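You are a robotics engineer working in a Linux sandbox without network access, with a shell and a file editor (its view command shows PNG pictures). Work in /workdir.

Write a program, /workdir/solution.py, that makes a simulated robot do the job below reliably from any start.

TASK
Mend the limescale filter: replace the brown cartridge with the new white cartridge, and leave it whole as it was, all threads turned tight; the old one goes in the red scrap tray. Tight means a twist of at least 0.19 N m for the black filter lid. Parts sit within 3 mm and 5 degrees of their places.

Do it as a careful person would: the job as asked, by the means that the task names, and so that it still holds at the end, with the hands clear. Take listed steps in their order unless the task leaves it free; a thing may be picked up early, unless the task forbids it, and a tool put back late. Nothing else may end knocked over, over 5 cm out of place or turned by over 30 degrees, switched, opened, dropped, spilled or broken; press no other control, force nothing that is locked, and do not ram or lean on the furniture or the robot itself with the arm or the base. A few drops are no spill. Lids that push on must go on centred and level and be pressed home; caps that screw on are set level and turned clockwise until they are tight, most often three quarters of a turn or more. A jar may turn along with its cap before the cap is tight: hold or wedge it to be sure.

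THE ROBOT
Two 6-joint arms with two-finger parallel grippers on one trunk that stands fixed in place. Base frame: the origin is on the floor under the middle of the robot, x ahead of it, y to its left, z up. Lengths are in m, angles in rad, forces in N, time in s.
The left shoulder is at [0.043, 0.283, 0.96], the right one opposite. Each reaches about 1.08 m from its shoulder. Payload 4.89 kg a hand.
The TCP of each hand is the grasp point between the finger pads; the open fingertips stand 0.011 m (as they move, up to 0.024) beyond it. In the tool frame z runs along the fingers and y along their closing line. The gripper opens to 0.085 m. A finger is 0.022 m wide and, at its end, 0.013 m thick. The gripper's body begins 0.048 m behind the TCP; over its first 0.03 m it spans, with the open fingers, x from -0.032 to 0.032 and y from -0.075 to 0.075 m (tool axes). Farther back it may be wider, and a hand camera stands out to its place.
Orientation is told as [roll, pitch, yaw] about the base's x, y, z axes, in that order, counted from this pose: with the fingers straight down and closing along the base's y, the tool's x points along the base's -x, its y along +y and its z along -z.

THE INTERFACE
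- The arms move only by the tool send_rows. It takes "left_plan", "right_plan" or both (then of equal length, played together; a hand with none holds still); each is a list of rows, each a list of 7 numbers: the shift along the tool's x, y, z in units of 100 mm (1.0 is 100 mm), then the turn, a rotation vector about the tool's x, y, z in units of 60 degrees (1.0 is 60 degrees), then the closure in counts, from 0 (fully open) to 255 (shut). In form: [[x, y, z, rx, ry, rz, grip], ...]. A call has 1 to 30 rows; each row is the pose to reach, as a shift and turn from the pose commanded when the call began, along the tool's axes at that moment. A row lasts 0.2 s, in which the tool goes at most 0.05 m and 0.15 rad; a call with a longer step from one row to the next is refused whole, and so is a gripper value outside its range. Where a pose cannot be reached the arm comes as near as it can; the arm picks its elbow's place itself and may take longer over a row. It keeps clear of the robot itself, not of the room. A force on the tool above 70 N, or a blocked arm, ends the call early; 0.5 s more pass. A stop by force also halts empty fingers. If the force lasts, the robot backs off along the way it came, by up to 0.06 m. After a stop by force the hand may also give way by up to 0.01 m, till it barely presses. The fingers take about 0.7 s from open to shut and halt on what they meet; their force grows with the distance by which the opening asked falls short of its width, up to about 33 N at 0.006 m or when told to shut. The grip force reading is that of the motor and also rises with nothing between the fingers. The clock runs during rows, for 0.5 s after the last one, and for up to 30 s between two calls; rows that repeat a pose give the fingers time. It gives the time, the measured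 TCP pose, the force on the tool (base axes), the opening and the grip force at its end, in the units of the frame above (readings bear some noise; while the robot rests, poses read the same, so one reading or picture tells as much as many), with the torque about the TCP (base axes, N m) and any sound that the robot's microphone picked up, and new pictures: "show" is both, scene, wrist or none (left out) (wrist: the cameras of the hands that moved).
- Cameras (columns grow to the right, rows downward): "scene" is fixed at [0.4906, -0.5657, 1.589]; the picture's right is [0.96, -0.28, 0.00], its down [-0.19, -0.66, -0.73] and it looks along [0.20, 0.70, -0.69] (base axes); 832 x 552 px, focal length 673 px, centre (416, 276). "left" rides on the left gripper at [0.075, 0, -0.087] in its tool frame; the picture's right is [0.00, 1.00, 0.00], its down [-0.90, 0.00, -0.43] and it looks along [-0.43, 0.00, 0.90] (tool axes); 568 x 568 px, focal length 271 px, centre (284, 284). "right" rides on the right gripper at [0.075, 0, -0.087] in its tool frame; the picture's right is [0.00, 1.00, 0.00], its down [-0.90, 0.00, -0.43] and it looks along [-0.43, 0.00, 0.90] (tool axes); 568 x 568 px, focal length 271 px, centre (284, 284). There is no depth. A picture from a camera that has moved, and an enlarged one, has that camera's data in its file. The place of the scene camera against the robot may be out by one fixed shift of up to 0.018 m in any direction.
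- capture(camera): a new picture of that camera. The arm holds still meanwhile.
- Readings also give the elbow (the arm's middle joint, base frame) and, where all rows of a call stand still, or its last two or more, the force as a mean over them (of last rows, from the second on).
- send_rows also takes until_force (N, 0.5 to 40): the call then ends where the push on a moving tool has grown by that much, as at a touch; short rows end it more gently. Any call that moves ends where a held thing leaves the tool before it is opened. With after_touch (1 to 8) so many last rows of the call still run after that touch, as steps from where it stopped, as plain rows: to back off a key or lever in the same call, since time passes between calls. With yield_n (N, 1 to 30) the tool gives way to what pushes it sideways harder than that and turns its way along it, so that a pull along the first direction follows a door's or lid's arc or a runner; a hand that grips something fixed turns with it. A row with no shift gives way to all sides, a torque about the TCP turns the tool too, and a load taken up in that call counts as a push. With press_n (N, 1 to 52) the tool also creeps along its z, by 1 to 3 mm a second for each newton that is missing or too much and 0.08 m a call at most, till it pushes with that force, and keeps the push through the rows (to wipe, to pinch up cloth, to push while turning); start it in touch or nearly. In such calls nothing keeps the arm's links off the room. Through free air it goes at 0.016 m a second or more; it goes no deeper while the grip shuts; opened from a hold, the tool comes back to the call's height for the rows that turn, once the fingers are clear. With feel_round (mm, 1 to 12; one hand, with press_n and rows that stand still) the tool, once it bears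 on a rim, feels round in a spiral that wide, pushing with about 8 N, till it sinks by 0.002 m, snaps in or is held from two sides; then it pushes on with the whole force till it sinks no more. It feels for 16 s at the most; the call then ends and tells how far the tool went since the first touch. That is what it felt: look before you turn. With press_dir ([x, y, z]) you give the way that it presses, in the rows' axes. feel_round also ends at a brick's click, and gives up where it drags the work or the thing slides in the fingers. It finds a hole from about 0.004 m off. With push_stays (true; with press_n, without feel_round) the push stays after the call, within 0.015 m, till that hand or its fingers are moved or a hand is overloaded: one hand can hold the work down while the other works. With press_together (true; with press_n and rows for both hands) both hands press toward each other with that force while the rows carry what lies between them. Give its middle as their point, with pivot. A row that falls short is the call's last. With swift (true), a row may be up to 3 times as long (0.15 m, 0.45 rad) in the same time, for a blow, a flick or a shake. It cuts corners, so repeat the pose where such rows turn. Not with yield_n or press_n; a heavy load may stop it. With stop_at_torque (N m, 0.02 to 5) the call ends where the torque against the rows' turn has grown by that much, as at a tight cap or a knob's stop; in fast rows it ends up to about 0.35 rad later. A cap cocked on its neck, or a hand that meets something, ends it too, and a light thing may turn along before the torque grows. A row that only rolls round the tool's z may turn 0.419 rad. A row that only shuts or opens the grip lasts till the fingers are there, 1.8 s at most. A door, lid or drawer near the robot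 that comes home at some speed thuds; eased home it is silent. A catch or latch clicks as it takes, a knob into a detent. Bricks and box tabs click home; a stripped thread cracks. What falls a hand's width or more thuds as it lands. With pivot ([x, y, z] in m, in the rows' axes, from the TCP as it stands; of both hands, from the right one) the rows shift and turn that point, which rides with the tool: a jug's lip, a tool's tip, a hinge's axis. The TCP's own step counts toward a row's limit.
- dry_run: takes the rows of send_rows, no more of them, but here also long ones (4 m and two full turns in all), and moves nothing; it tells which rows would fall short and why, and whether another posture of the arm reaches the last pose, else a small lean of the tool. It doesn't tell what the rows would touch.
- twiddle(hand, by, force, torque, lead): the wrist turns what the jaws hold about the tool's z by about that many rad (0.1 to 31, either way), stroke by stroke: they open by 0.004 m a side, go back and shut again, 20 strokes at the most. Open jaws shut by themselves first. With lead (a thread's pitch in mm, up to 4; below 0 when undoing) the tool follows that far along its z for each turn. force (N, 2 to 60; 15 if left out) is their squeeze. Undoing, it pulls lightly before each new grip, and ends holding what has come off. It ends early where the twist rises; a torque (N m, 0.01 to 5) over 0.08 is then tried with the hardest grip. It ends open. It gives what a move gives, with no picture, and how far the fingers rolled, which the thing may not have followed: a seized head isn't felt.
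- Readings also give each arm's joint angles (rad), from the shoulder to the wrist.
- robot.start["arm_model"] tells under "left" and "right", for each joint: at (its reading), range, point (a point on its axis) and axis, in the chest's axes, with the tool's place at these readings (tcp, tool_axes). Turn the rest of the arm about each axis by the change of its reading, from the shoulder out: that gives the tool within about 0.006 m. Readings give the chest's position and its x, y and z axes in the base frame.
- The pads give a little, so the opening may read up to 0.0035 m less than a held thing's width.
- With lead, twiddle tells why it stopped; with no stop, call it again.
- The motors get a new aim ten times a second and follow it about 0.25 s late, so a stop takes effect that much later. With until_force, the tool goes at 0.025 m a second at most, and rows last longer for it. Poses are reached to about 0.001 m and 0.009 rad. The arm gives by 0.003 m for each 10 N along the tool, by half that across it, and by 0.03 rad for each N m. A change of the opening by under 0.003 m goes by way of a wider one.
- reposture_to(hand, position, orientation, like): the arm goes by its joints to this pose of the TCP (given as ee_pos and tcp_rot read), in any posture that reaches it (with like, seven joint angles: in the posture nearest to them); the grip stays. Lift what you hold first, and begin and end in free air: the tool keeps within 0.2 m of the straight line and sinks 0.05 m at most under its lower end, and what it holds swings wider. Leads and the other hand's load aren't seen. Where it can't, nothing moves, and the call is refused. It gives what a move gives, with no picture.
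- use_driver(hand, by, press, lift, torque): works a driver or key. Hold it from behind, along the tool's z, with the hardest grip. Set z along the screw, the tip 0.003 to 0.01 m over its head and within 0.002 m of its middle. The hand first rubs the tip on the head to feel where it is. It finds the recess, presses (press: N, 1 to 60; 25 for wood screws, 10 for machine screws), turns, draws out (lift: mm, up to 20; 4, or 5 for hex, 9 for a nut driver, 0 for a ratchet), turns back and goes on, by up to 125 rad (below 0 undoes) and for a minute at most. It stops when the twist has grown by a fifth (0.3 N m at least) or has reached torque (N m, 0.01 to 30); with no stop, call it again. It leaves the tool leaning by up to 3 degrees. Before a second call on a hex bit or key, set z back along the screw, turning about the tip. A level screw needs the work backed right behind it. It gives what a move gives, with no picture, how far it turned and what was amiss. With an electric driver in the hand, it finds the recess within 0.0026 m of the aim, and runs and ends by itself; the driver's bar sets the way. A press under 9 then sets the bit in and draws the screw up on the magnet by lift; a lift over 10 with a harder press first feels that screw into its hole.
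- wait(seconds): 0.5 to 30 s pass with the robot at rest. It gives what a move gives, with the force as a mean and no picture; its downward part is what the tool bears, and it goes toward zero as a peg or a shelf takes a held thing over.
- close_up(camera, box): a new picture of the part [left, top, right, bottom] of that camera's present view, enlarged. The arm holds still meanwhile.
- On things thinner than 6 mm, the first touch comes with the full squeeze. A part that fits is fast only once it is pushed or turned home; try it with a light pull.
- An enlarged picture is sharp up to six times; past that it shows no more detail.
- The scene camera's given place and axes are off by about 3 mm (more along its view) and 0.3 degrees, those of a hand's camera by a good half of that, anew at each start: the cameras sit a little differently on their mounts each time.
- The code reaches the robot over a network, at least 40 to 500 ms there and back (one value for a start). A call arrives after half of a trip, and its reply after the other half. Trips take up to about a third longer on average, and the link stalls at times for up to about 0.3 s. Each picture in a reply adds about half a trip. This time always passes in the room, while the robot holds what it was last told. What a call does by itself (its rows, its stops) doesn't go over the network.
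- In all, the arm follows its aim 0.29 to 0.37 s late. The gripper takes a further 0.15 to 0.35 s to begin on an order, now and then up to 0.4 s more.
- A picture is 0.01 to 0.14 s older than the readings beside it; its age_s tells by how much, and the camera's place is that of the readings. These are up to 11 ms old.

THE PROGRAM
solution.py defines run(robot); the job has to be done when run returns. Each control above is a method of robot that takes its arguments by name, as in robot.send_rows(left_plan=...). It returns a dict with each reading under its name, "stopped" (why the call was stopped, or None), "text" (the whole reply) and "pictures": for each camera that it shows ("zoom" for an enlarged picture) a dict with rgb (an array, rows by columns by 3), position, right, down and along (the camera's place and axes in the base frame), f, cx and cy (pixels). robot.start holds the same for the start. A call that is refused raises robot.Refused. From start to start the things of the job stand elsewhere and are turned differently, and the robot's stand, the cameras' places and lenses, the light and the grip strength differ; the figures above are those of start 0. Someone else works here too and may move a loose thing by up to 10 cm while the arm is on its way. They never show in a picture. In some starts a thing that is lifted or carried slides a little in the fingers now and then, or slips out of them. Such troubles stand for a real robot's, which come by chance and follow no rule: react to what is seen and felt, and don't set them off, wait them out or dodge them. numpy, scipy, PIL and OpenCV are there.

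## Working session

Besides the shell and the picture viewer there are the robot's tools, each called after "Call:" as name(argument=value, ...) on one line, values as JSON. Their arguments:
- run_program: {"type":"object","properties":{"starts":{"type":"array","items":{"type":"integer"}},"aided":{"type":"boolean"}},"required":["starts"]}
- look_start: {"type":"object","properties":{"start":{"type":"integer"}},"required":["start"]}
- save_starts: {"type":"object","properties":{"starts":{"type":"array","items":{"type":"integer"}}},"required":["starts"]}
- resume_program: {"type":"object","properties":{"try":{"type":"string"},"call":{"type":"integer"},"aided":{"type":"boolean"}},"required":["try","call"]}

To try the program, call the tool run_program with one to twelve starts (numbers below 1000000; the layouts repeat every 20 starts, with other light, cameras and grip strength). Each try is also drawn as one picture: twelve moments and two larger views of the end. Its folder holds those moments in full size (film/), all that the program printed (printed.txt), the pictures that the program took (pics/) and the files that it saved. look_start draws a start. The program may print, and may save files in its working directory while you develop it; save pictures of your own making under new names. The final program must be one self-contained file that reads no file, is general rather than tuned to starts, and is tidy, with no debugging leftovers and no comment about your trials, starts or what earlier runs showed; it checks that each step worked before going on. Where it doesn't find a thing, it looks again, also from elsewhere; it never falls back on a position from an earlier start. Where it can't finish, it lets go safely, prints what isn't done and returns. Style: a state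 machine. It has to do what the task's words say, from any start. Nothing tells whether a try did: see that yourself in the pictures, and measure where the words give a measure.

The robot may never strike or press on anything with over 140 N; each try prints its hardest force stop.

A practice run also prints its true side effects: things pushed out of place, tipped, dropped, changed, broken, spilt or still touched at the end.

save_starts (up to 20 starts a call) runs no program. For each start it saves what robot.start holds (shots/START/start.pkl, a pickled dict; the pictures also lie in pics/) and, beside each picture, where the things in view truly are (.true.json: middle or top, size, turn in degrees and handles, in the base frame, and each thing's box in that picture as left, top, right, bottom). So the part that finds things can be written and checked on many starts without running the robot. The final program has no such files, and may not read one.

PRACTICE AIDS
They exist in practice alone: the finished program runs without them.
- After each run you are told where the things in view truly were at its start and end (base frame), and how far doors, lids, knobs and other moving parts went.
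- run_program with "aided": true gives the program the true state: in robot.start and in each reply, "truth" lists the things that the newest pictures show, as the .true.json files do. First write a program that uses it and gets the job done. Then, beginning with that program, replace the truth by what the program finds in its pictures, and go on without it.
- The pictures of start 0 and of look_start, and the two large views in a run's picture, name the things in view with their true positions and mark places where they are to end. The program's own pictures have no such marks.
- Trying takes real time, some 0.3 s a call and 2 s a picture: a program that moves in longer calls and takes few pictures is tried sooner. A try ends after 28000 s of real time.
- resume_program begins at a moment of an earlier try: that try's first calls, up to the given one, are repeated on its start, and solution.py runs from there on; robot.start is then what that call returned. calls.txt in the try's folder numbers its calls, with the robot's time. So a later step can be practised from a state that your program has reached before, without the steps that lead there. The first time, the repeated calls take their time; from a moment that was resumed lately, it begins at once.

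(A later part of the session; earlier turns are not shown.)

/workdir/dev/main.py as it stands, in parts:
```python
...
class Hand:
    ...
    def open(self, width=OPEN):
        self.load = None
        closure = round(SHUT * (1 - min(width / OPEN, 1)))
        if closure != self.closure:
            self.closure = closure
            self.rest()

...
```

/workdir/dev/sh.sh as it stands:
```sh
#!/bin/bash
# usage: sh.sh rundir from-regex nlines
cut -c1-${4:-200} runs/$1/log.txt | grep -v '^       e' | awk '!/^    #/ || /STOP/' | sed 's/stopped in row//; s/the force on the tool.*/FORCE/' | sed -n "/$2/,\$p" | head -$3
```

Call:
run_program(starts=[49,54,55,56,57,58,59,45,47,60,68,64], aided=true)

```text
start 49: the program ran to its end; ended at 556 s after 207 calls; force stops 0; side effects: none; picture: runs/016_start49/film.png
truly, at the start (base frame, m): limescale filter housing middle [0.799, -0.012, 0.887], turned -76.0 degrees; white cartridge middle [0.717, -0.317, 0.891], turned -168.0 degrees; black filter lid middle [0.799, -0.012, 0.942], turned -76.0 degrees; filter scrap top [0.752, 0.275, 0.844], turned -63.0 degrees; red scrap tray middle [0.752, 0.275, 0.857], turned -63.0 degrees; small grey tray middle [0.742, -0.285, 0.846], turned -76.0 degrees
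truly, at the end (base frame, m): limescale filter housing middle [0.799, -0.012, 0.887], turned -76.0 degrees; black filter lid middle [0.799, -0.012, 0.942], turned -136.0 degrees; brown cartridge middle [0.785, 0.293, 0.864], turned -114.0 degrees; filter scrap top [0.752, 0.276, 0.844], turned -63.0 degrees; small grey tray middle [0.742, -0.285, 0.846], turned -76.0 degrees; red scrap tray middle [0.752, 0.276, 0.857], turned -63.0 degrees
TAKE_OUT: the part slipped out of the fingers
SCRAP_OLD: the part slipped out of the fingers
INSERT_NEW: the part slipped out of the fingers
FIT_LID: the part slipped out of the fingers
Done: cartridge replaced, lid tight, old cartridge in the tray.
t 556

start 54: the program ran to its end; ended at 724 s after 251 calls; force stops 0; side effects: none; picture: runs/016_start54/film.png
truly, at the start (base frame, m): limescale filter housing middle [0.816, -0.092, 0.887], turned -85.0 degrees; white cartridge middle [0.785, -0.315, 0.891], turned -150.0 degrees; black filter lid middle [0.816, -0.092, 0.942], turned -85.0 degrees; filter scrap top [0.882, 0.116, 0.844], turned -89.0 degrees
truly, at the end (base frame, m): limescale filter housing middle [0.816, -0.092, 0.887], turned -85.0 degrees; white cartridge middle [0.816, -0.092, 0.912], turned -11.0 degrees; black filter lid middle [0.816, -0.092, 0.942], turned 120.0 degrees; brown cartridge middle [0.865, 0.071, 0.891], turned -77.0 degrees; filter scrap top [0.883, 0.117, 0.844], turned -89.0 degrees
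UNSCREW: the part slipped out of the fingers
TAKE_OUT: the part slipped out of the fingers
INSERT_NEW: the part slipped out of the fingers
INSERT_NEW: the part slipped out of the fingers
FIT_LID: the part slipped out of the fingers
Done: cartridge replaced, lid tight, old cartridge in the tray.
t 724

start 55: the program ran to its end; ended at 709 s after 259 calls; force stops 0; side effects: none; picture: runs/016_start55/film.png
truly, at the start (base frame, m): limescale filter housing middle [0.75, -0.029, 0.887], turned -46.0 degrees; white cartridge middle [0.713, -0.242, 0.891], turned 49.0 degrees; black filter lid middle [0.75, -0.029, 0.942], turned -46.0 degrees; filter scrap top [0.779, 0.208, 0.844], turned -84.0 degrees; red scrap tray middle [0.779, 0.208, 0.857], turned -84.0 degrees; small grey tray middle [0.762, -0.283, 0.846], turned -98.0 degrees
truly, at the end (base frame, m): limescale filter housing middle [0.75, -0.029, 0.887], turned -46.0 degrees; white cartridge middle [0.75, -0.028, 0.912], turned 65.0 degrees; black filter lid middle [0.75, -0.029, 0.942], turned 129.0 degrees; brown cartridge middle [0.778, 0.206, 0.891], turned -32.0 degrees; filter scrap top [0.779, 0.208, 0.844], turned -84.0 degrees; small grey tray middle [0.762, -0.283, 0.846], turned -98.0 degrees
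UNSCREW: the part slipped out of the fingers
TAKE_OUT: the part slipped out of the fingers
INSERT_NEW: the part slipped out of the fingers
FIT_LID: the part slipped out of the fingers
INSERT_NEW: the hand met something on its way down
Done: cartridge replaced, lid tight, old cartridge in the tray.
t 709

start 56: the program ran to its end; ended at 536 s after 198 calls; force stops 0; side effects: none; picture: runs/016_start56/film.png
truly, at the start (base frame, m): limescale filter housing middle [0.784, 0.005, 0.887], turned -103.0 degrees; white cartridge middle [0.688, -0.27, 0.891], turned -11.0 degrees; black filter lid middle [0.784, 0.005, 0.942], turned -103.0 degrees; filter scrap top [0.747, 0.261, 0.844], turned -87.0 degrees; small grey tray middle [0.713, -0.212, 0.846], turned -84.0 degrees; red scrap tray middle [0.747, 0.261, 0.857], turned -87.0 degrees
truly, at the end (base frame, m): limescale filter housing middle [0.784, 0.005, 0.887], turned -103.0 degrees; white cartridge middle [0.816, -0.466, 0.887], turned 175.0 degrees; black filter lid middle [0.782, 0.424, 0.865], turned -165.0 degrees; brown cartridge middle [0.748, 0.26, 0.891], turned -81.0 degrees; filter scrap top [0.747, 0.261, 0.844], turned -87.0 degrees; red scrap tray middle [0.747, 0.261, 0.857], turned -87.0 degrees; small grey tray middle [0.713, -0.213, 0.846], turned -84.0 degrees
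UNSCREW: the part slipped out of the fingers
TAKE_OUT: the part slipped out of the fingers
INSERT_NEW: the part slipped out of the fingers
INSERT_NEW: the hand met something on its way down
INSERT_NEW: the hand met something on its way down
INSERT_NEW: the hand met something on its way down
INSERT_NEW: the hand met something on its way down
INSERT_NEW: the hand met something on its way down
INSERT_NEW: giving up, as the step keeps failing
Not done: the white cartridge is not in the filter; the lid is not screwed tight again.
t 536

start 57: the program ran to its end; ended at 489 s after 174 calls; force stops 0; side effects: filter new is still touched; picture: runs/016_start57/film.png
truly, at the start (base frame, m): limescale filter housing middle [0.747, 0.024, 0.887], turned -35.0 degrees; white cartridge middle [0.835, -0.254, 0.891], turned -21.0 degrees; black filter lid middle [0.747, 0.024, 0.942], turned -35.0 degrees; filter scrap top [0.81, 0.275, 0.844], turned -80.0 degrees; small grey tray middle [0.778, -0.256, 0.846], turned -87.0 degrees; red scrap tray middle [0.81, 0.275, 0.857], turned -80.0 degrees
truly, at the end (base frame, m): limescale filter housing middle [0.747, 0.024, 0.887], turned -35.0 degrees; white cartridge middle [0.372, 0.354, 0.852], turned -168.0 degrees; black filter lid middle [0.692, -0.069, 0.865], turned -117.0 degrees; brown cartridge middle [0.774, 0.261, 0.865], turned 10.0 degrees; filter scrap top [0.81, 0.275, 0.844], turned -80.0 degrees; red scrap tray middle [0.81, 0.275, 0.857], turned -80.0 degrees
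TAKE_OUT: the part slipped out of the fingers
INSERT_NEW: the part slipped out of the fingers
INSERT_NEW: the white cartridge didn't come to rest where it should
RECOVER: the white cartridge didn't come to rest where it should
RECOVER: the white cartridge didn't come to rest where it should
RECOVER: the white cartridge didn't come to rest where it should
RECOVER: the white cartridge didn't come to rest where it should
RECOVER: the white cartridge didn't come to rest where it should
RECOVER: the white cartridge didn't come to rest where it should
RECOVER: the white cartridge didn't come to rest where it should
RECOVER: the white cartridge didn't come to rest where it should
RECOVER: the white cartridge didn't come to rest where it should
RECOVER: the white cartridge didn't come to rest where it should
RECOVER: the white cartridge didn't come to rest where it should
RECOVER: the white cartridge didn't come to rest where it should
RECOVER: giving up, as the step keeps failing
WITHDRAW: the white cartridge didn't come to rest where it should
WITHDRAW: the white cartridge didn't come to rest where it should
WITHDRAW: the white cartridge didn't come to rest where it should
WITHDRAW: the white cartridge didn't come to rest where it should
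WITHDRAW: the white cartridge didn't come to rest where it should
WITHDRAW: the white cartridge didn't come to rest where it should
WITHDRAW: the white cartridge didn't come to rest where it should
WITHDRAW: the white cartridge didn't come to rest where it should
WITHDRAW: giving up, as the step keeps failing
Not done: the white cartridge is not in the filter; the lid is not screwed tight again.
t 489

start 58: the program ran to its end; ended at 624 s after 239 calls; force stops 0; side effects: none; picture: runs/016_start58/film.png
truly, at the start (base frame, m): limescale filter housing middle [0.823, 0.053, 0.887], turned -42.0 degrees; white cartridge middle [0.821, -0.196, 0.891], turned -42.0 degrees; black filter lid middle [0.823, 0.053, 0.942], turned -42.0 degrees; filter scrap top [0.811, 0.301, 0.844], turned -69.0 degrees
truly, at the end (base frame, m): limescale filter housing middle [0.823, 0.053, 0.887], turned -42.0 degrees; black filter lid middle [0.823, 0.053, 0.942], turned 157.0 degrees; brown cartridge middle [0.81, 0.243, 0.891], turned -31.0 degrees; filter scrap top [0.811, 0.301, 0.844], turned -69.0 degrees
TAKE_OUT: the part slipped out of the fingers
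INSERT_NEW: the part slipped out of the fingers
FIT_LID: the hand met something on its way down
FIT_LID: the part slipped out of the fingers
Done: cartridge replaced, lid tight, old cartridge in the tray.
t 624

start 59: the program ran to its end; ended at 525 s after 185 calls; force stops 0; side effects: filter lid on the floor; picture: runs/016_start59/film.png
truly, at the start (base frame, m): limescale filter housing middle [0.841, -0.059, 0.887], turned -53.0 degrees; white cartridge middle [0.809, -0.328, 0.891], turned -41.0 degrees; black filter lid middle [0.841, -0.059, 0.942], turned -53.0 degrees; filter scrap top [0.79, 0.189, 0.844], turned -113.0 degrees; small grey tray middle [0.835, -0.3, 0.846], turned -95.0 degrees
truly, at the end (base frame, m): limescale filter housing middle [0.841, -0.059, 0.887], turned -53.0 degrees; white cartridge middle [0.841, -0.059, 0.912], turned -23.0 degrees; black filter lid middle [0.463, 0.078, 0.031], turned 70.0 degrees; brown cartridge middle [0.79, 0.188, 0.891], turned -29.0 degrees; filter scrap top [0.79, 0.189, 0.844], turned -113.0 degrees
TAKE_OUT: the part slipped out of the fingers
INSERT_NEW: the part slipped out of the fingers
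FIT_LID: the part slipped out of the fingers
FIT_LID: giving up, as the black lid is nowhere to be seen
Not done: the lid is not screwed tight again.
t 525

start 45: the program ran to its end; ended at 583 s after 209 calls; force stops 0; side effects: none; picture: runs/016_start45/film.png
truly, at the start (base frame, m): limescale filter housing middle [0.807, -0.045, 0.887], turned -88.0 degrees; white cartridge middle [0.733, -0.292, 0.891], turned 128.0 degrees; black filter lid middle [0.807, -0.045, 0.942], turned -88.0 degrees; filter scrap top [0.792, 0.283, 0.844], turned -110.0 degrees; small grey tray middle [0.768, -0.264, 0.846], turned -87.0 degrees
truly, at the end (base frame, m): limescale filter housing middle [0.807, -0.046, 0.887], turned -88.0 degrees; white cartridge middle [0.807, -0.046, 0.912], turned -100.0 degrees; black filter lid middle [0.807, -0.046, 0.942], turned -175.0 degrees; brown cartridge middle [0.791, 0.278, 0.865], turned -90.0 degrees; filter scrap top [0.792, 0.283, 0.844], turned -110.0 degrees; small grey tray middle [0.768, -0.264, 0.846], turned -87.0 degrees; red scrap tray middle [0.792, 0.283, 0.857], turned -110.0 degrees
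TAKE_OUT: the part slipped out of the fingers
INSERT_NEW: the part slipped out of the fingers
Done: cartridge replaced, lid tight, old cartridge in the tray.
t 583

start 47: the program ran to its end; ended at 481 s after 186 calls; force stops 0; side effects: filter lid on the floor; filter old was dropped, not set down; filter lid was dropped, not set down; picture: runs/016_start47/film.png
truly, at the start (base frame, m): limescale filter housing middle [0.745, 0.019, 0.887], turned -129.0 degrees; white cartridge middle [0.812, -0.224, 0.891], turned 149.0 degrees; black filter lid middle [0.745, 0.019, 0.942], turned -129.0 degrees; filter scrap top [0.719, 0.242, 0.844], turned -94.0 degrees; red scrap tray middle [0.719, 0.242, 0.857], turned -94.0 degrees; small grey tray middle [0.764, -0.247, 0.846], turned -65.0 degrees
truly, at the end (base frame, m): limescale filter housing middle [0.745, 0.019, 0.887], turned -129.0 degrees; white cartridge middle [0.745, 0.02, 0.912], turned 105.0 degrees; brown cartridge middle [0.718, 0.24, 0.891], turned -82.0 degrees; filter scrap top [0.719, 0.242, 0.844], turned -94.0 degrees; red scrap tray middle [0.719, 0.242, 0.857], turned -94.0 degrees; small grey tray middle [0.764, -0.247, 0.846], turned -65.0 degrees
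TAKE_OUT: the part slipped out of the fingers
INSERT_NEW: the part slipped out of the fingers
FIT_LID: the part slipped out of the fingers
FIT_LID: giving up, as the black lid is nowhere to be seen
Not done: the lid is not screwed tight again.
t 481

start 60: the program ran to its end; ended at 571 s after 221 calls; force stops 0; side effects: none; picture: runs/016_start60/film.png
truly, at the start (base frame, m): limescale filter housing middle [0.782, 0.0, 0.887], turned -74.0 degrees; white cartridge middle [0.634, -0.209, 0.887], turned -177.0 degrees; black filter lid middle [0.782, 0.0, 0.942], turned -74.0 degrees; filter scrap top [0.781, 0.301, 0.844], turned -100.0 degrees; red scrap tray middle [0.781, 0.301, 0.857], turned -100.0 degrees; small grey tray middle [0.762, -0.22, 0.846], turned -71.0 degrees
truly, at the end (base frame, m): limescale filter housing middle [0.782, 0.0, 0.887], turned -75.0 degrees; black filter lid middle [0.782, 0.0, 0.942], turned -111.0 degrees; brown cartridge middle [0.779, 0.295, 0.891], turned -49.0 degrees; filter scrap top [0.781, 0.301, 0.844], turned -100.0 degrees; red scrap tray middle [0.781, 0.301, 0.857], turned -100.0 degrees
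UNSCREW: the part slipped out of the fingers
TAKE_OUT: the part slipped out of the fingers
INSERT_NEW: the part slipped out of the fingers
Done: cartridge replaced, lid tight, old cartridge in the tray.
t 571

start 68: the program ran to its end; ended at 600 s after 227 calls; force stops 0; side effects: none; picture: runs/016_start68/film.png
truly, at the start (base frame, m): limescale filter housing middle [0.833, -0.037, 0.887], turned -65.0 degrees; white cartridge middle [0.687, -0.148, 0.887], turned 74.0 degrees; black filter lid middle [0.833, -0.037, 0.942], turned -65.0 degrees; filter scrap top [0.784, 0.237, 0.844], turned -95.0 degrees; red scrap tray middle [0.784, 0.237, 0.857], turned -95.0 degrees; small grey tray middle [0.827, -0.316, 0.846], turned -80.0 degrees
truly, at the end (base frame, m): limescale filter housing middle [0.833, -0.037, 0.887], turned -65.0 degrees; white cartridge middle [0.833, -0.038, 0.912], turned -158.0 degrees; black filter lid middle [0.833, -0.037, 0.942], turned -146.0 degrees; brown cartridge middle [0.819, -0.105, 0.902], turned 39.0 degrees; filter scrap top [0.784, 0.237, 0.844], turned -95.0 degrees
TAKE_OUT: the part slipped out of the fingers
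SCRAP_OLD: giving up, as the brown cartridge is nowhere to be seen
INSERT_NEW: the part slipped out of the fingers
INSERT_NEW: the white cartridge didn't come to rest where it should
RECOVER: the white cartridge didn't come to rest where it should
RECOVER: the white cartridge didn't come to rest where it should
RECOVER: the white cartridge didn't come to rest where it should
Not done: the brown cartridge is not in the red tray.
t 600

start 64: the program ran to its end; ended at 575 s after 199 calls; force stops 0; side effects: filter old on the floor; filter lid on the floor; picture: runs/016_start64/film.png
truly, at the start (base frame, m): limescale filter housing middle [0.873, -0.103, 0.887], turned -70.0 degrees; white cartridge middle [0.8, -0.461, 0.891], turned -133.0 degrees; black filter lid middle [0.873, -0.103, 0.942], turned -70.0 degrees; filter scrap top [0.827, 0.121, 0.844], turned -99.0 degrees; small grey tray middle [0.786, -0.426, 0.846], turned -92.0 degrees; red scrap tray middle [0.827, 0.121, 0.857], turned -99.0 degrees
truly, at the end (base frame, m): limescale filter housing middle [0.873, -0.103, 0.887], turned -70.0 degrees; white cartridge middle [0.873, -0.103, 0.912], turned -104.0 degrees; black filter lid middle [0.459, -0.637, 0.025], turned -15.0 degrees; brown cartridge middle [0.373, 0.025, 0.021], turned 103.0 degrees; filter scrap top [0.827, 0.121, 0.844], turned -99.0 degrees; small grey tray middle [0.786, -0.426, 0.846], turned -92.0 degrees
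UNSCREW: the part slipped out of the fingers
TAKE_OUT: the part slipped out of the fingers
SCRAP_OLD: giving up, as the brown cartridge is nowhere to be seen
INSERT_NEW: the part slipped out of the fingers
FIT_LID: the fingers missed the part
FIT_LID: giving up, as the black lid is nowhere to be seen
Not done: the brown cartridge is not in the red tray; the lid is not screwed tight again.
t 575
```

```bash
cd /workdir && F='grep -v -e view_filter -e find_occupant -e brownness -e ==.INSPECT -e search'; dev/sh.sh 016_start57 "INJECT drop white" 62 190 | $F; echo; dev/sh.sh 016_start56 "INJECT drop white" 60 190 | $F | grep -v -e free_spot -e RECOVER
```

```text
  INJECT drop white cartridge row 8 of 17 near [ 0.7743 -0.0613  1.0372]
       T [('white', [0.884, -0.066, 0.86], 41.0, 90)]
PRINT INSERT_NEW: the part slipped out of the fingers
== RECOVER t250
== INSERT_NEW t257
  candidates[white cartridge, [view, view], [0.7482 0.0241 0.8402], 0.17] -> [cart foot [ 0.8527 -0.0309  0.8603] tilt 1.56 hd -0.87 sup 0.85 ERR [-0.5 -1.   1. ]]  (0.7s)
  candidates[white cartridge, [view, view], [ 0.8835 -0.067   0.861 ], 0.17] -> [cart foot [ 0.8527 -0.0306  0.8608] tilt 1.58 hd -0.86 sup 0.70 ERR [-0.2 -0.5  0.5]]  (0.5s)
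  examine[white cartridge] -> [cart foot [ 0.8527 -0.0306  0.8607] tilt 1.58 hd -0.85 sup 0.70 ERR [-0.1 -0.4  0.2], view]  (1.5s)
  free_spot[[ 0.8839 -0.0664  0.8602]] -> [ 0.7749 -0.4035  0.8402]  (0.1s)
  plan[white cartridge, Goal([ 0.7749 -0.4035  0.8402] 0.00 None)] -> None  (0.1s)
  plan[white cartridge, Goal([ 0.7749 -0.4035  0.8402] 1.57 -2.3)] -> [right, Pose([ 0.8658 -0.0457  0.8705] 2.29 0.00)]  (0.1s)
  fit in pick cart foot [ 0.8527 -0.0307  0.8622] tilt 1.58 hd -0.85 sup 0.55 ERR [-0.1 -0.5  1.8] moved [ 0.1 -0.1  1.6]
       T [('white', [0.883, -0.065, 0.89], 41.0, 90)]
       T [('white', [0.884, -0.065, 0.923], 42.0, 90)]
  lift[white cartridge, cart foot [ 0.8527 -0.0306  0.8615] tilt 1.58 hd -0.85 sup 0.70 ERR [ -0.1  -1.4 -62. ]] -> True load [-0.0198  0.      0.0098] (0.0s)
  best_release[Goal([ 0.7749 -0.4035  0.8402] 1.57 -2.3)] -> Pose([ 0.7966 -0.3861  0.871 ] 0.68 -0.01)  (0.0s)
       T [('white', [0.777, -0.404, 0.888], -50.0, 89)]
    #109 r t312 n18 g255 [0.7976, -0.3872, 0.8714] [-0.004, 0.01, 0.679] F [0.2, -0.8, -0.4] Mz 0.03 w 0.041 q [1.318, -0.815]  STOP  13 (right hand): FORCE
       T [('white', [0.776, -0.405, 0.861], -50.0, 89)]
       T [('white', [0.777, -0.406, 0.861], -51.0, 90)]
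== INSERT_NEW t319
  examine[white cartridge] -> [cart foot [ 0.8139 -0.3755  0.8642] tilt 1.64 hd -2.46 sup 0.65 ERR [ 0.   0.7 -0.2], view]  (0.1s)
  free_spot[[ 0.777  -0.4053  0.8608]] -> [ 0.7549 -0.5235  0.8402]  (0.1s)
  plan[white cartridge, Goal([ 0.7549 -0.5235  0.8402] 0.00 None)] -> [right, Pose([ 0.7501 -0.4271  0.8658] -2.46 -0.80)]  (0.1s)
  fit in pick cart foot [ 0.8146 -0.3761  0.863 ] tilt 1.64 hd -2.46 sup 0.44 ERR [ 0.8  0.1 -1.4] moved [ 0.8 -0.6 -1.2]
       T [('white', [0.778, -0.405, 0.86], -51.0, 90)]
       T [('white', [0.777, -0.405, 0.89], -51.0, 90)]
  lift[white cartridge, cart foot [ 0.8142 -0.3758  0.8636] tilt 1.64 hd -2.46 sup 0.65 ERR [  0.4  -0.6 -29.8]] -> True load [0.056  0.     0.0601] (0.0s)
  best_release[Goal([ 0.7549 -0.5235  0.8402] 0.00 None)] -> Pose([ 0.7477 -0.5209  0.922 ] -0.34 0.84)  (0.0s)
       T [('white', [0.764, -0.522, 0.89], 114.0, 9)]
    #125 r t357 n18 g255 [0.7479, -0.5207, 0.9496] [-0.004, -0.848, -0.332] F [0.5, 0.3, 0.9] Mz -0.01 w 0.0405 q [2.004, -0.005]  STOP  4 (right hand): FORCE
       T [('white', [0.765, -0.523, 0.89], 114.0, 8)]
PRINT INSERT_NEW: the white cartridge didn't come to rest where it should
== RECOVER t357
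  free_spot[[ 0.7479 -0.5207  0.9496]] -> [ 0.7669 -0.4635  0.8402]  (0.1s)
  best_release[Goal([ 0.7669 -0.4635  0.8402] 0.00 None)] -> Pose([ 0.7595 -0.4616  0.922 ] -0.25 0.84)  (0.0s)
       T [('white', [0.776, -0.464, 0.89], 118.0, 8)]
    #127 r t361 n18 g255 [0.7595, -0.4622, 0.9494] [-0.012, -0.847, -0.241] F [0.4, 0.8, 2.4] Mz 0.01 w 0.0405 q [1.986, -0.007]  STOP  4 (right hand): FORCE
       T [('white', [0.776, -0.463, 0.89], 118.0, 8)]
PRINT RECOVER: the white cartridge didn't come to rest where it should
== RECOVER t361
  free_spot[[ 0.7595 -0.4622  0.9494]] -> [ 0.7469 -0.4035  0.8402]  (0.1s)
  best_release[Goal([ 0.7469 -0.4035  0.8402] 0.00 None)] -> Pose([ 0.7393 -0.4022  0.922 ] -0.17 0.84)  (0.0s)
       T [('white', [0.755, -0.403, 0.89], 123.0, 8)]
    #129 r t365 n18 g255 [0.7392, -0.4031, 0.9496] [-0.01, -0.843, -0.16] F [0.7, 0.3, 1.8] Mz 0.01 w 0.0405 q [2.049, -0.009]  STOP  4 (right hand): FORCE
       T [('white', [0.755, -0.403, 0.89], 123.0, 7)]
PRINT RECOVER: the white cartridge didn't come to rest where it should
== RECOVER t365
  free_spot[[ 0.7392 -0.4031  0.9496]] -> [ 0.6989 -0.4515  0.8402]  (0.1s)
  best_release[Goal([ 0.6989 -0.4515  0.8402] 0.00 None)] -> Pose([ 0.6915 -0.4495  0.922 ] -0.26 0.84)  (0.0s)
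       T [('white', [0.708, -0.449, 0.89], 118.0, 8)]
    #131 r t369 n18 g255 [0.6915, -0.449, 0.9498] [0.009, -0.848, -0.263] F [-0.1, -0.4, 1.0] Mz -0.04 w 0.0405 q [2.185, 0.0]  STOP  3 (right hand): FORCE
PRINT RECOVER: the white cartridge didn't come to rest where it should
== RECOVER t369
  free_spot[[ 0.6915 -0.449   0.9498]] -> [ 0.6869 -0.5395  0.8402]  (0.1s)

  INJECT drop white cartridge row 11 of 18 near [ 0.769  -0.0395  1.0589]
       T [('white', [0.726, -0.107, 0.86], -93.0, 90)]
PRINT INSERT_NEW: the part slipped out of the fingers
== INSERT_NEW t300
  candidates[white cartridge, [view, view], [0.7818 0.0051 0.84  ], 0.17] -> [cart foot [ 0.6791 -0.105   0.8623] tilt 1.62 hd -0.04 sup 0.71 ERR [ 0.5  0.  -0. ]]  (0.8s)
  candidates[white cartridge, [view, view], [ 0.7265 -0.107   0.86  ], 0.17] -> [cart foot [ 0.6795 -0.106   0.8579] tilt 1.54 hd -0.02 sup 0.74 ERR [ 1.   0.2 -0.9]]  (0.6s)
  examine[white cartridge] -> [cart foot [ 0.6796 -0.1059  0.8574] tilt 1.54 hd -0.02 sup 0.74 ERR [ 1.   0.3 -1.4], view]  (1.5s)
  plan[white cartridge, Goal([ 0.808  -0.3471  0.84  ] 0.00 None)] -> None  (0.1s)
  plan[white cartridge, Goal([ 0.808  -0.3471  0.84  ] 1.57 -2.3)] -> [right, Pose([ 0.6996 -0.1062  0.8679] -0.02 0.00)]  (0.1s)
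    #123 r t338 n17 g72 [0.7001, -0.1061, 0.8726] [0.0, -0.003, -0.016] F [-0.9, -0.2, 1.2] Mz 0.02 w 0.0611 q [1.422, 0.283]  STOP  15 (right hand): FORCE
PRINT INSERT_NEW: the hand met something on its way down
== INSERT_NEW t346
  examine[white cartridge] -> [cart foot [ 0.6789 -0.1052  0.8573] tilt 1.51 hd -0.03 sup 0.78 ERR [0.3 0.4 0.3], view]  (0.1s)
  plan[white cartridge, Goal([ 0.8121 -0.347   0.84  ] 0.00 None)] -> None  (0.1s)
  plan[white cartridge, Goal([ 0.8121 -0.347   0.84  ] 1.57 -2.3)] -> [right, Pose([ 0.7537 -0.1075  0.8721] -0.03 0.00)]  (0.1s)
    #133 r t362 n17 g72 [0.7559, -0.1089, 0.8985] [0.004, 0.002, -0.033] F [-0.7, -0.9, -0.2] Mz 0.01 w 0.061 q [1.199, 0.276]  STOP  11 (right hand): FORCE
PRINT INSERT_NEW: the hand met something on its way down
== INSERT_NEW t370
  examine[white cartridge] -> [cart foot [ 0.6785 -0.1055  0.8581] tilt 1.50 hd -0.03 sup 0.79 ERR [-0.1  0.1  1.5], view]  (0.1s)
  plan[white cartridge, Goal([ 0.812  -0.3469  0.84  ] 0.00 None)] -> None  (0.1s)
  plan[white cartridge, Goal([ 0.812  -0.3469  0.84  ] 1.57 -2.3)] -> [right, Pose([ 0.7284 -0.107   0.8717] -0.03 0.00)]  (0.1s)
    #143 r t388 n17 g72 [0.7284, -0.1074, 0.8735] [0.002, 0.0, -0.028] F [0.7, -0.5, 0.7] Mz -0.03 w 0.0609 q [1.325, 0.281]  STOP  16 (right hand): FORCE
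PRINT INSERT_NEW: the hand met something on its way down
== INSERT_NEW t396
  examine[white cartridge] -> [cart foot [ 0.6788 -0.1052  0.858 ] tilt 1.50 hd -0.04 sup 0.77 ERR [0.1 0.2 1.3], view]  (0.1s)
  plan[white cartridge, Goal([ 0.8079 -0.3471  0.84  ] 0.00 None)] -> None  (0.1s)
  plan[white cartridge, Goal([ 0.8079 -0.3471  0.84  ] 1.57 -2.3)] -> [right, Pose([ 0.6987 -0.1059  0.8694] -0.04 0.00)]  (0.1s)
    #153 r t414 n17 g72 [0.6986, -0.107, 0.8716] [0.004, 0.0, -0.039] F [-0.4, 0.5, 0.2] Mz 0.0 w 0.0614 q [1.428, 0.304]  STOP  16 (right hand): FORCE
PRINT INSERT_NEW: the hand met something on its way down
== INSERT_NEW t422
  examine[white cartridge] -> [cart foot [ 0.6786 -0.1051  0.8581] tilt 1.50 hd -0.03 sup 0.78 ERR [-0.1  0.4  1.4], view]  (0.1s)
  plan[white cartridge, Goal([ 0.8079 -0.3473  0.84  ] 0.00 None)] -> None  (0.1s)
```

```bash
cd /workdir && F='grep -v -e view_filter -e find_occupant -e brownness -e ==.INSPECT -e search -e RECOVER'; for s in 59 47; do grep -B4 -A6 "INJECT drop black" runs/016_start$s/log.txt | grep -v '^       e' | cut -c1-150; echo; done;  dev/sh.sh 016_start64 "INJECT drop black" 3 150;  dev/sh.sh 016_start64 "INJECT drop brown" 3 150; dev/sh.sh 016_start64 "== FIT_LID" 14 190 | $F; echo; dev/sh.sh 016_start68 "INJECT drop brown" 34 190 | $F
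```

```text
       T [('black', [0.744, -0.165, 0.936], -156.0, 0)]
  lift[black lid, lid foot [ 0.7439 -0.1639  0.8418] tilt 0.00 hd 0.00 sup 0.86 ERR [ -0.1   1.1 -69.2]] -> True load [-0.0004  0.      0.0459] (0.0s)
  best_release[Goal([ 0.8415 -0.0591  0.925 ] 0.00 None)] -> Pose([ 0.8411 -0.0593  0.9709] 0.28 0.00)  (0.0s)
  INJECT drop black lid row 4 of 11 near [ 0.8085 -0.0943  1.0306]
    #153 r t422 n11 g69 [0.843, -0.0588, 1.0296] [-0.002, 0.002, 0.271] F [-0.05, -0.06, 0.59] Mz 0.05 w 0.0622 q [0.166, 0.007]   heard: thud, thud, 
       T [('black', [0.376, -0.096, 0.054], -177.0, 62)]
    #154 r t424 n1 g255 [0.843, -0.0589, 1.0297] [-0.002, 0.002, 0.271] F [-0.05, 0.3, -0.08] Mz 0.03 w 0.0001 q [0.166, 0.007] PIC 
       T [('black', [0.472, -0.094, 0.031], 147.0, 101)]
PRINT FIT_LID: the part slipped out of the fingers
== RECOVER t424

       T [('black', [0.698, -0.124, 0.926], 128.0, 0)]
  lift[black lid, lid foot [ 0.6969 -0.1257  0.8421] tilt 0.00 hd 0.00 sup 0.83 ERR [ -1.1  -1.7 -58.9]] -> True load [-0.0005  0.      0.0469] (0.0s)
  best_release[Goal([0.7451 0.0194 0.9252] 0.00 None)] -> Pose([0.7447 0.0192 0.9721] 0.40 0.00)  (0.0s)
  INJECT drop black lid row 6 of 12 near [ 0.7372 -0.0011  1.032 ]
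    #155 r t385 n12 g69 [0.7431, 0.0198, 1.0314] [-0.001, -0.005, 0.405] F [0.15, 0.02, 0.1] Mz 0.01 w 0.0616 q [0.707, 0.002]   heard: thud
       T [('black', [0.552, -0.45, 0.051], 75.0, 39)]
    #156 r t386 n1 g255 [0.7431, 0.0198, 1.0315] [-0.002, -0.007, 0.405] F [-0.1, -0.16, -0.06] Mz 0.0 w 0.0001 q [0.707, 0.002] PIC  heard: thud
       T [('black', [0.763, -0.677, 0.025], 129.0, 180)]
PRINT FIT_LID: the part slipped out of the fingers
== RECOVER t386

  INJECT drop black lid row 1 of 11 near [ 0.8247 -0.1366  1.0296]
       T [('black', [0.459, -0.637, 0.025], -15.0, 0)]
PRINT UNSCREW: the part slipped out of the fingers
  INJECT drop brown cartridge row 4 of 14 near [0.8429 0.007  1.0073]
       T [('brown', [0.378, 0.006, 0.021], 103.0, 90)]
       T [('brown', [0.373, 0.025, 0.021], 103.0, 90)]
== FIT_LID t388
  candidates[black lid, [view, view], [ 0.7567 -0.1837  0.8401], 0.17] -> []  (3.1s)
  candidates[black lid, [view, view], [ 0.8732 -0.1035  0.8401], 0.6] -> [lid foot [0.9475 0.4938 0.883 ] tilt 2.00 hd -1.49 sup 0.63 ERR [ 490.4 1108.1  847.5]]  (2.9s)
  candidates[black lid, [view, view], [0.9494 0.4711 0.8725], 0.17] -> [lid foot [0.9784 0.4926 0.8423] tilt 0.42 hd -1.20 sup 0.48 ERR [ 523.2 1120.1  840.1]]  (2.9s)
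  examine[black lid] -> [lid foot [0.9778 0.494  0.8395] tilt 0.48 hd -1.15 sup 0.59 ERR [ 523.6 1120.3  836.7], view]  (9.4s)
  free_spot[[0.9826 0.4833 0.8617]] -> [0.8852 0.4125 0.8401]  (0.1s)
  plan[black lid, Goal([0.8852 0.4125 0.8401] 0.00 None)] -> [left, Pose([0.9827 0.4831 0.8795] 1.99 -0.45)]  (0.0s)
  fit in pick lid foot [0.9786 0.4933 0.8399] tilt 0.48 hd -1.15 sup 0.52 ERR [ 524.3 1119.7  837. ] moved [ 0.7 -0.6  0.3]
PRINT FIT_LID: the fingers missed the part

  INJECT drop brown cartridge row 0 of 17 near [0.8252 0.0005 1.0581]
       T [('brown', [0.831, -0.06, 0.966], -61.0, 40)]
PRINT TAKE_OUT: the part slipped out of the fingers
       T [('brown', [0.831, -0.061, 0.966], -61.0, 40)]
== SCRAP_OLD t192
       T [('brown', [0.831, -0.061, 0.967], -61.0, 40)]
  candidates[brown cartridge, [view, view], [0.7778 0.2354 0.8401], 0.17] -> []  (0.0s)
  candidates[brown cartridge, [view, view], [ 0.8328 -0.0379  0.8401], 0.6] -> []  (1.7s)
  candidates[brown cartridge, [view, view, view, view], [ 0.8328 -0.0379  0.8401], 0.6] -> []  (3.1s)
  candidates[brown cartridge, [view, view, view, view, view, view], [ 0.8328 -0.0379  0.8401], 0.6] -> []  (8.7s)
  candidates[brown cartridge, [view, view], [0.8628 0.0821 0.8401], 0.17] -> []  (0.0s)
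  candidates[brown cartridge, [view, view], [ 0.8628 -0.1579  0.8401], 0.17] -> []  (1.0s)
PRINT SCRAP_OLD: giving up, as the brown cartridge is nowhere to be seen
== INSERT_NEW t273
  examine[white cartridge] -> [cart foot [ 0.6856 -0.1487  0.8415] tilt 0.00 hd 0.00 sup 0.73 ERR [-1.4 -0.7  2. ], view]  (0.1s)
  plan[white cartridge, Goal([ 0.833  -0.0369  0.8651] 0.00 None)] -> [right, Pose([ 0.6846 -0.1489  0.9384] 0.21 0.10)]  (0.4s)
  fit in pick cart foot [ 0.6857 -0.1482  0.841 ] tilt 0.00 hd 0.00 sup 0.63 ERR [-1.3 -0.2  1.5] moved [ 0.1  0.6 -0.5]
       T [('white', [0.687, -0.148, 0.888], 74.0, 0)]
       T [('white', [0.687, -0.149, 0.917], 74.0, 0)]
  lift[white cartridge, cart foot [ 0.6856 -0.1484  0.8412] tilt 0.00 hd 0.00 sup 0.73 ERR [ -1.4   0.6 -28.3]] -> True load [0.0091 0.     0.0971] (0.0s)
  best_release[Goal([ 0.833  -0.0369  0.8651] 0.00 None)] -> Pose([ 0.8325 -0.0371  0.9626] 0.30 0.10)  (0.0s)
```

```bash
cd /workdir && python3 - <<'EOF'
from PIL import Image
import glob
ims=[Image.open(f'runs/016_start{s}/film.png') for s in (68,64)]
W=Image.new('RGB',(1240,400))
for i,im in enumerate(ims): W.paste(im.crop((0,600,620,1000)),(620*i,0))
W.save('view/a.png')
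EOF
```

```text
(no output)
```

View /workdir/view/a.png

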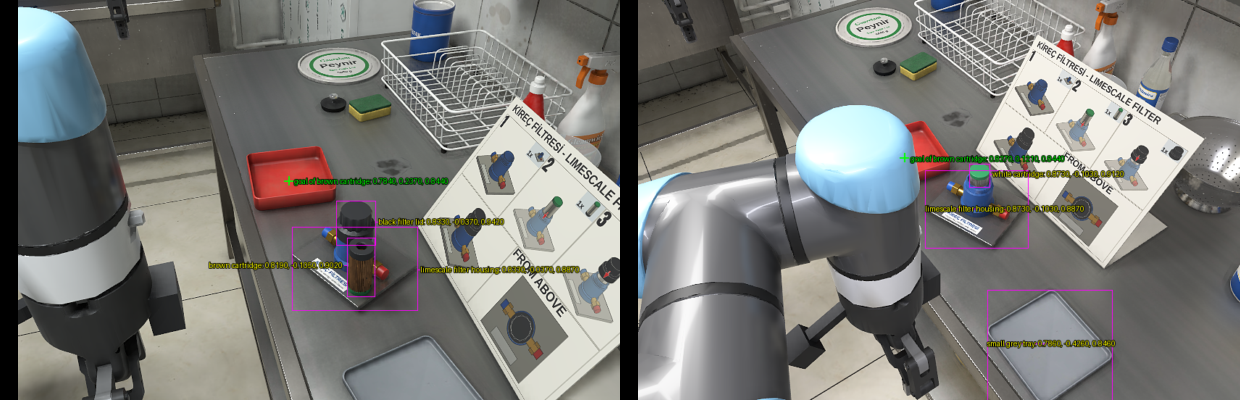

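```bash
cd /workdir; ls dev runs | head -100; cat dev/build.sh; wc -l dev/vis.py dev/main.py
```

```text
dev:
base.py
build.sh
cal.py
cal2.py
cal3.py
cal4.py
cal5.py
cal6.py
data.py
e1.py
e2.py
e3.py
e4.py
e5.py
harness.py
inject.py
lint.py
lv.py
main.py
main_v2.bak
main_v3.bak
main_v4.bak
main_v5.bak
margins.py
mont.py
ov.py
sh.sh
t1.py
t2.py
t2b.py
t3.py
t4.py
t5.py
t6.py
t7.py
t8.py
t9.py
tq.py
vis.py
vis_v5.bak
x1.py

runs:
002_start0
003_start0
004_start0
005_start1
005_start10
005_start11
005_start12
005_start2
005_start3
005_start4
005_start5
005_start6
005_start7
005_start8
005_start9
007_start20
007_start21
007_start22
007_start23
007_start28
007_start33
007_start34
007_start35
007_start36
007_start37
007_start38
007_start39
008_start18
008_start4
009_start18
010_start40
010_start41
010_start42
010_start43
010_start44
010_start45
010_start46
010_start47
010_start48
010_start49
010_start50
010_start51
011_start40
011_start41
011_start42
011_start43
011_start44
011_start46
011_start48
011_start49
011_start50
011_start51
011_start52
011_start53
012_start45
012_start47
#!/bin/bash
# usage: build.sh [extra files...]   (no args: final program)
cd /workdir
{ cat dev/vis.py; echo; echo; cat dev/main.py; for f in "$@"; do cat dev/$f.py; done; } > solution.py
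python3 dev/lint.py solution.py $([ $# = 0 ] && echo -u) && python3 -c "import ast;ast.parse(open('solution.py').read())"
  404 dev/vis.py
  895 dev/main.py
 1299 total
```

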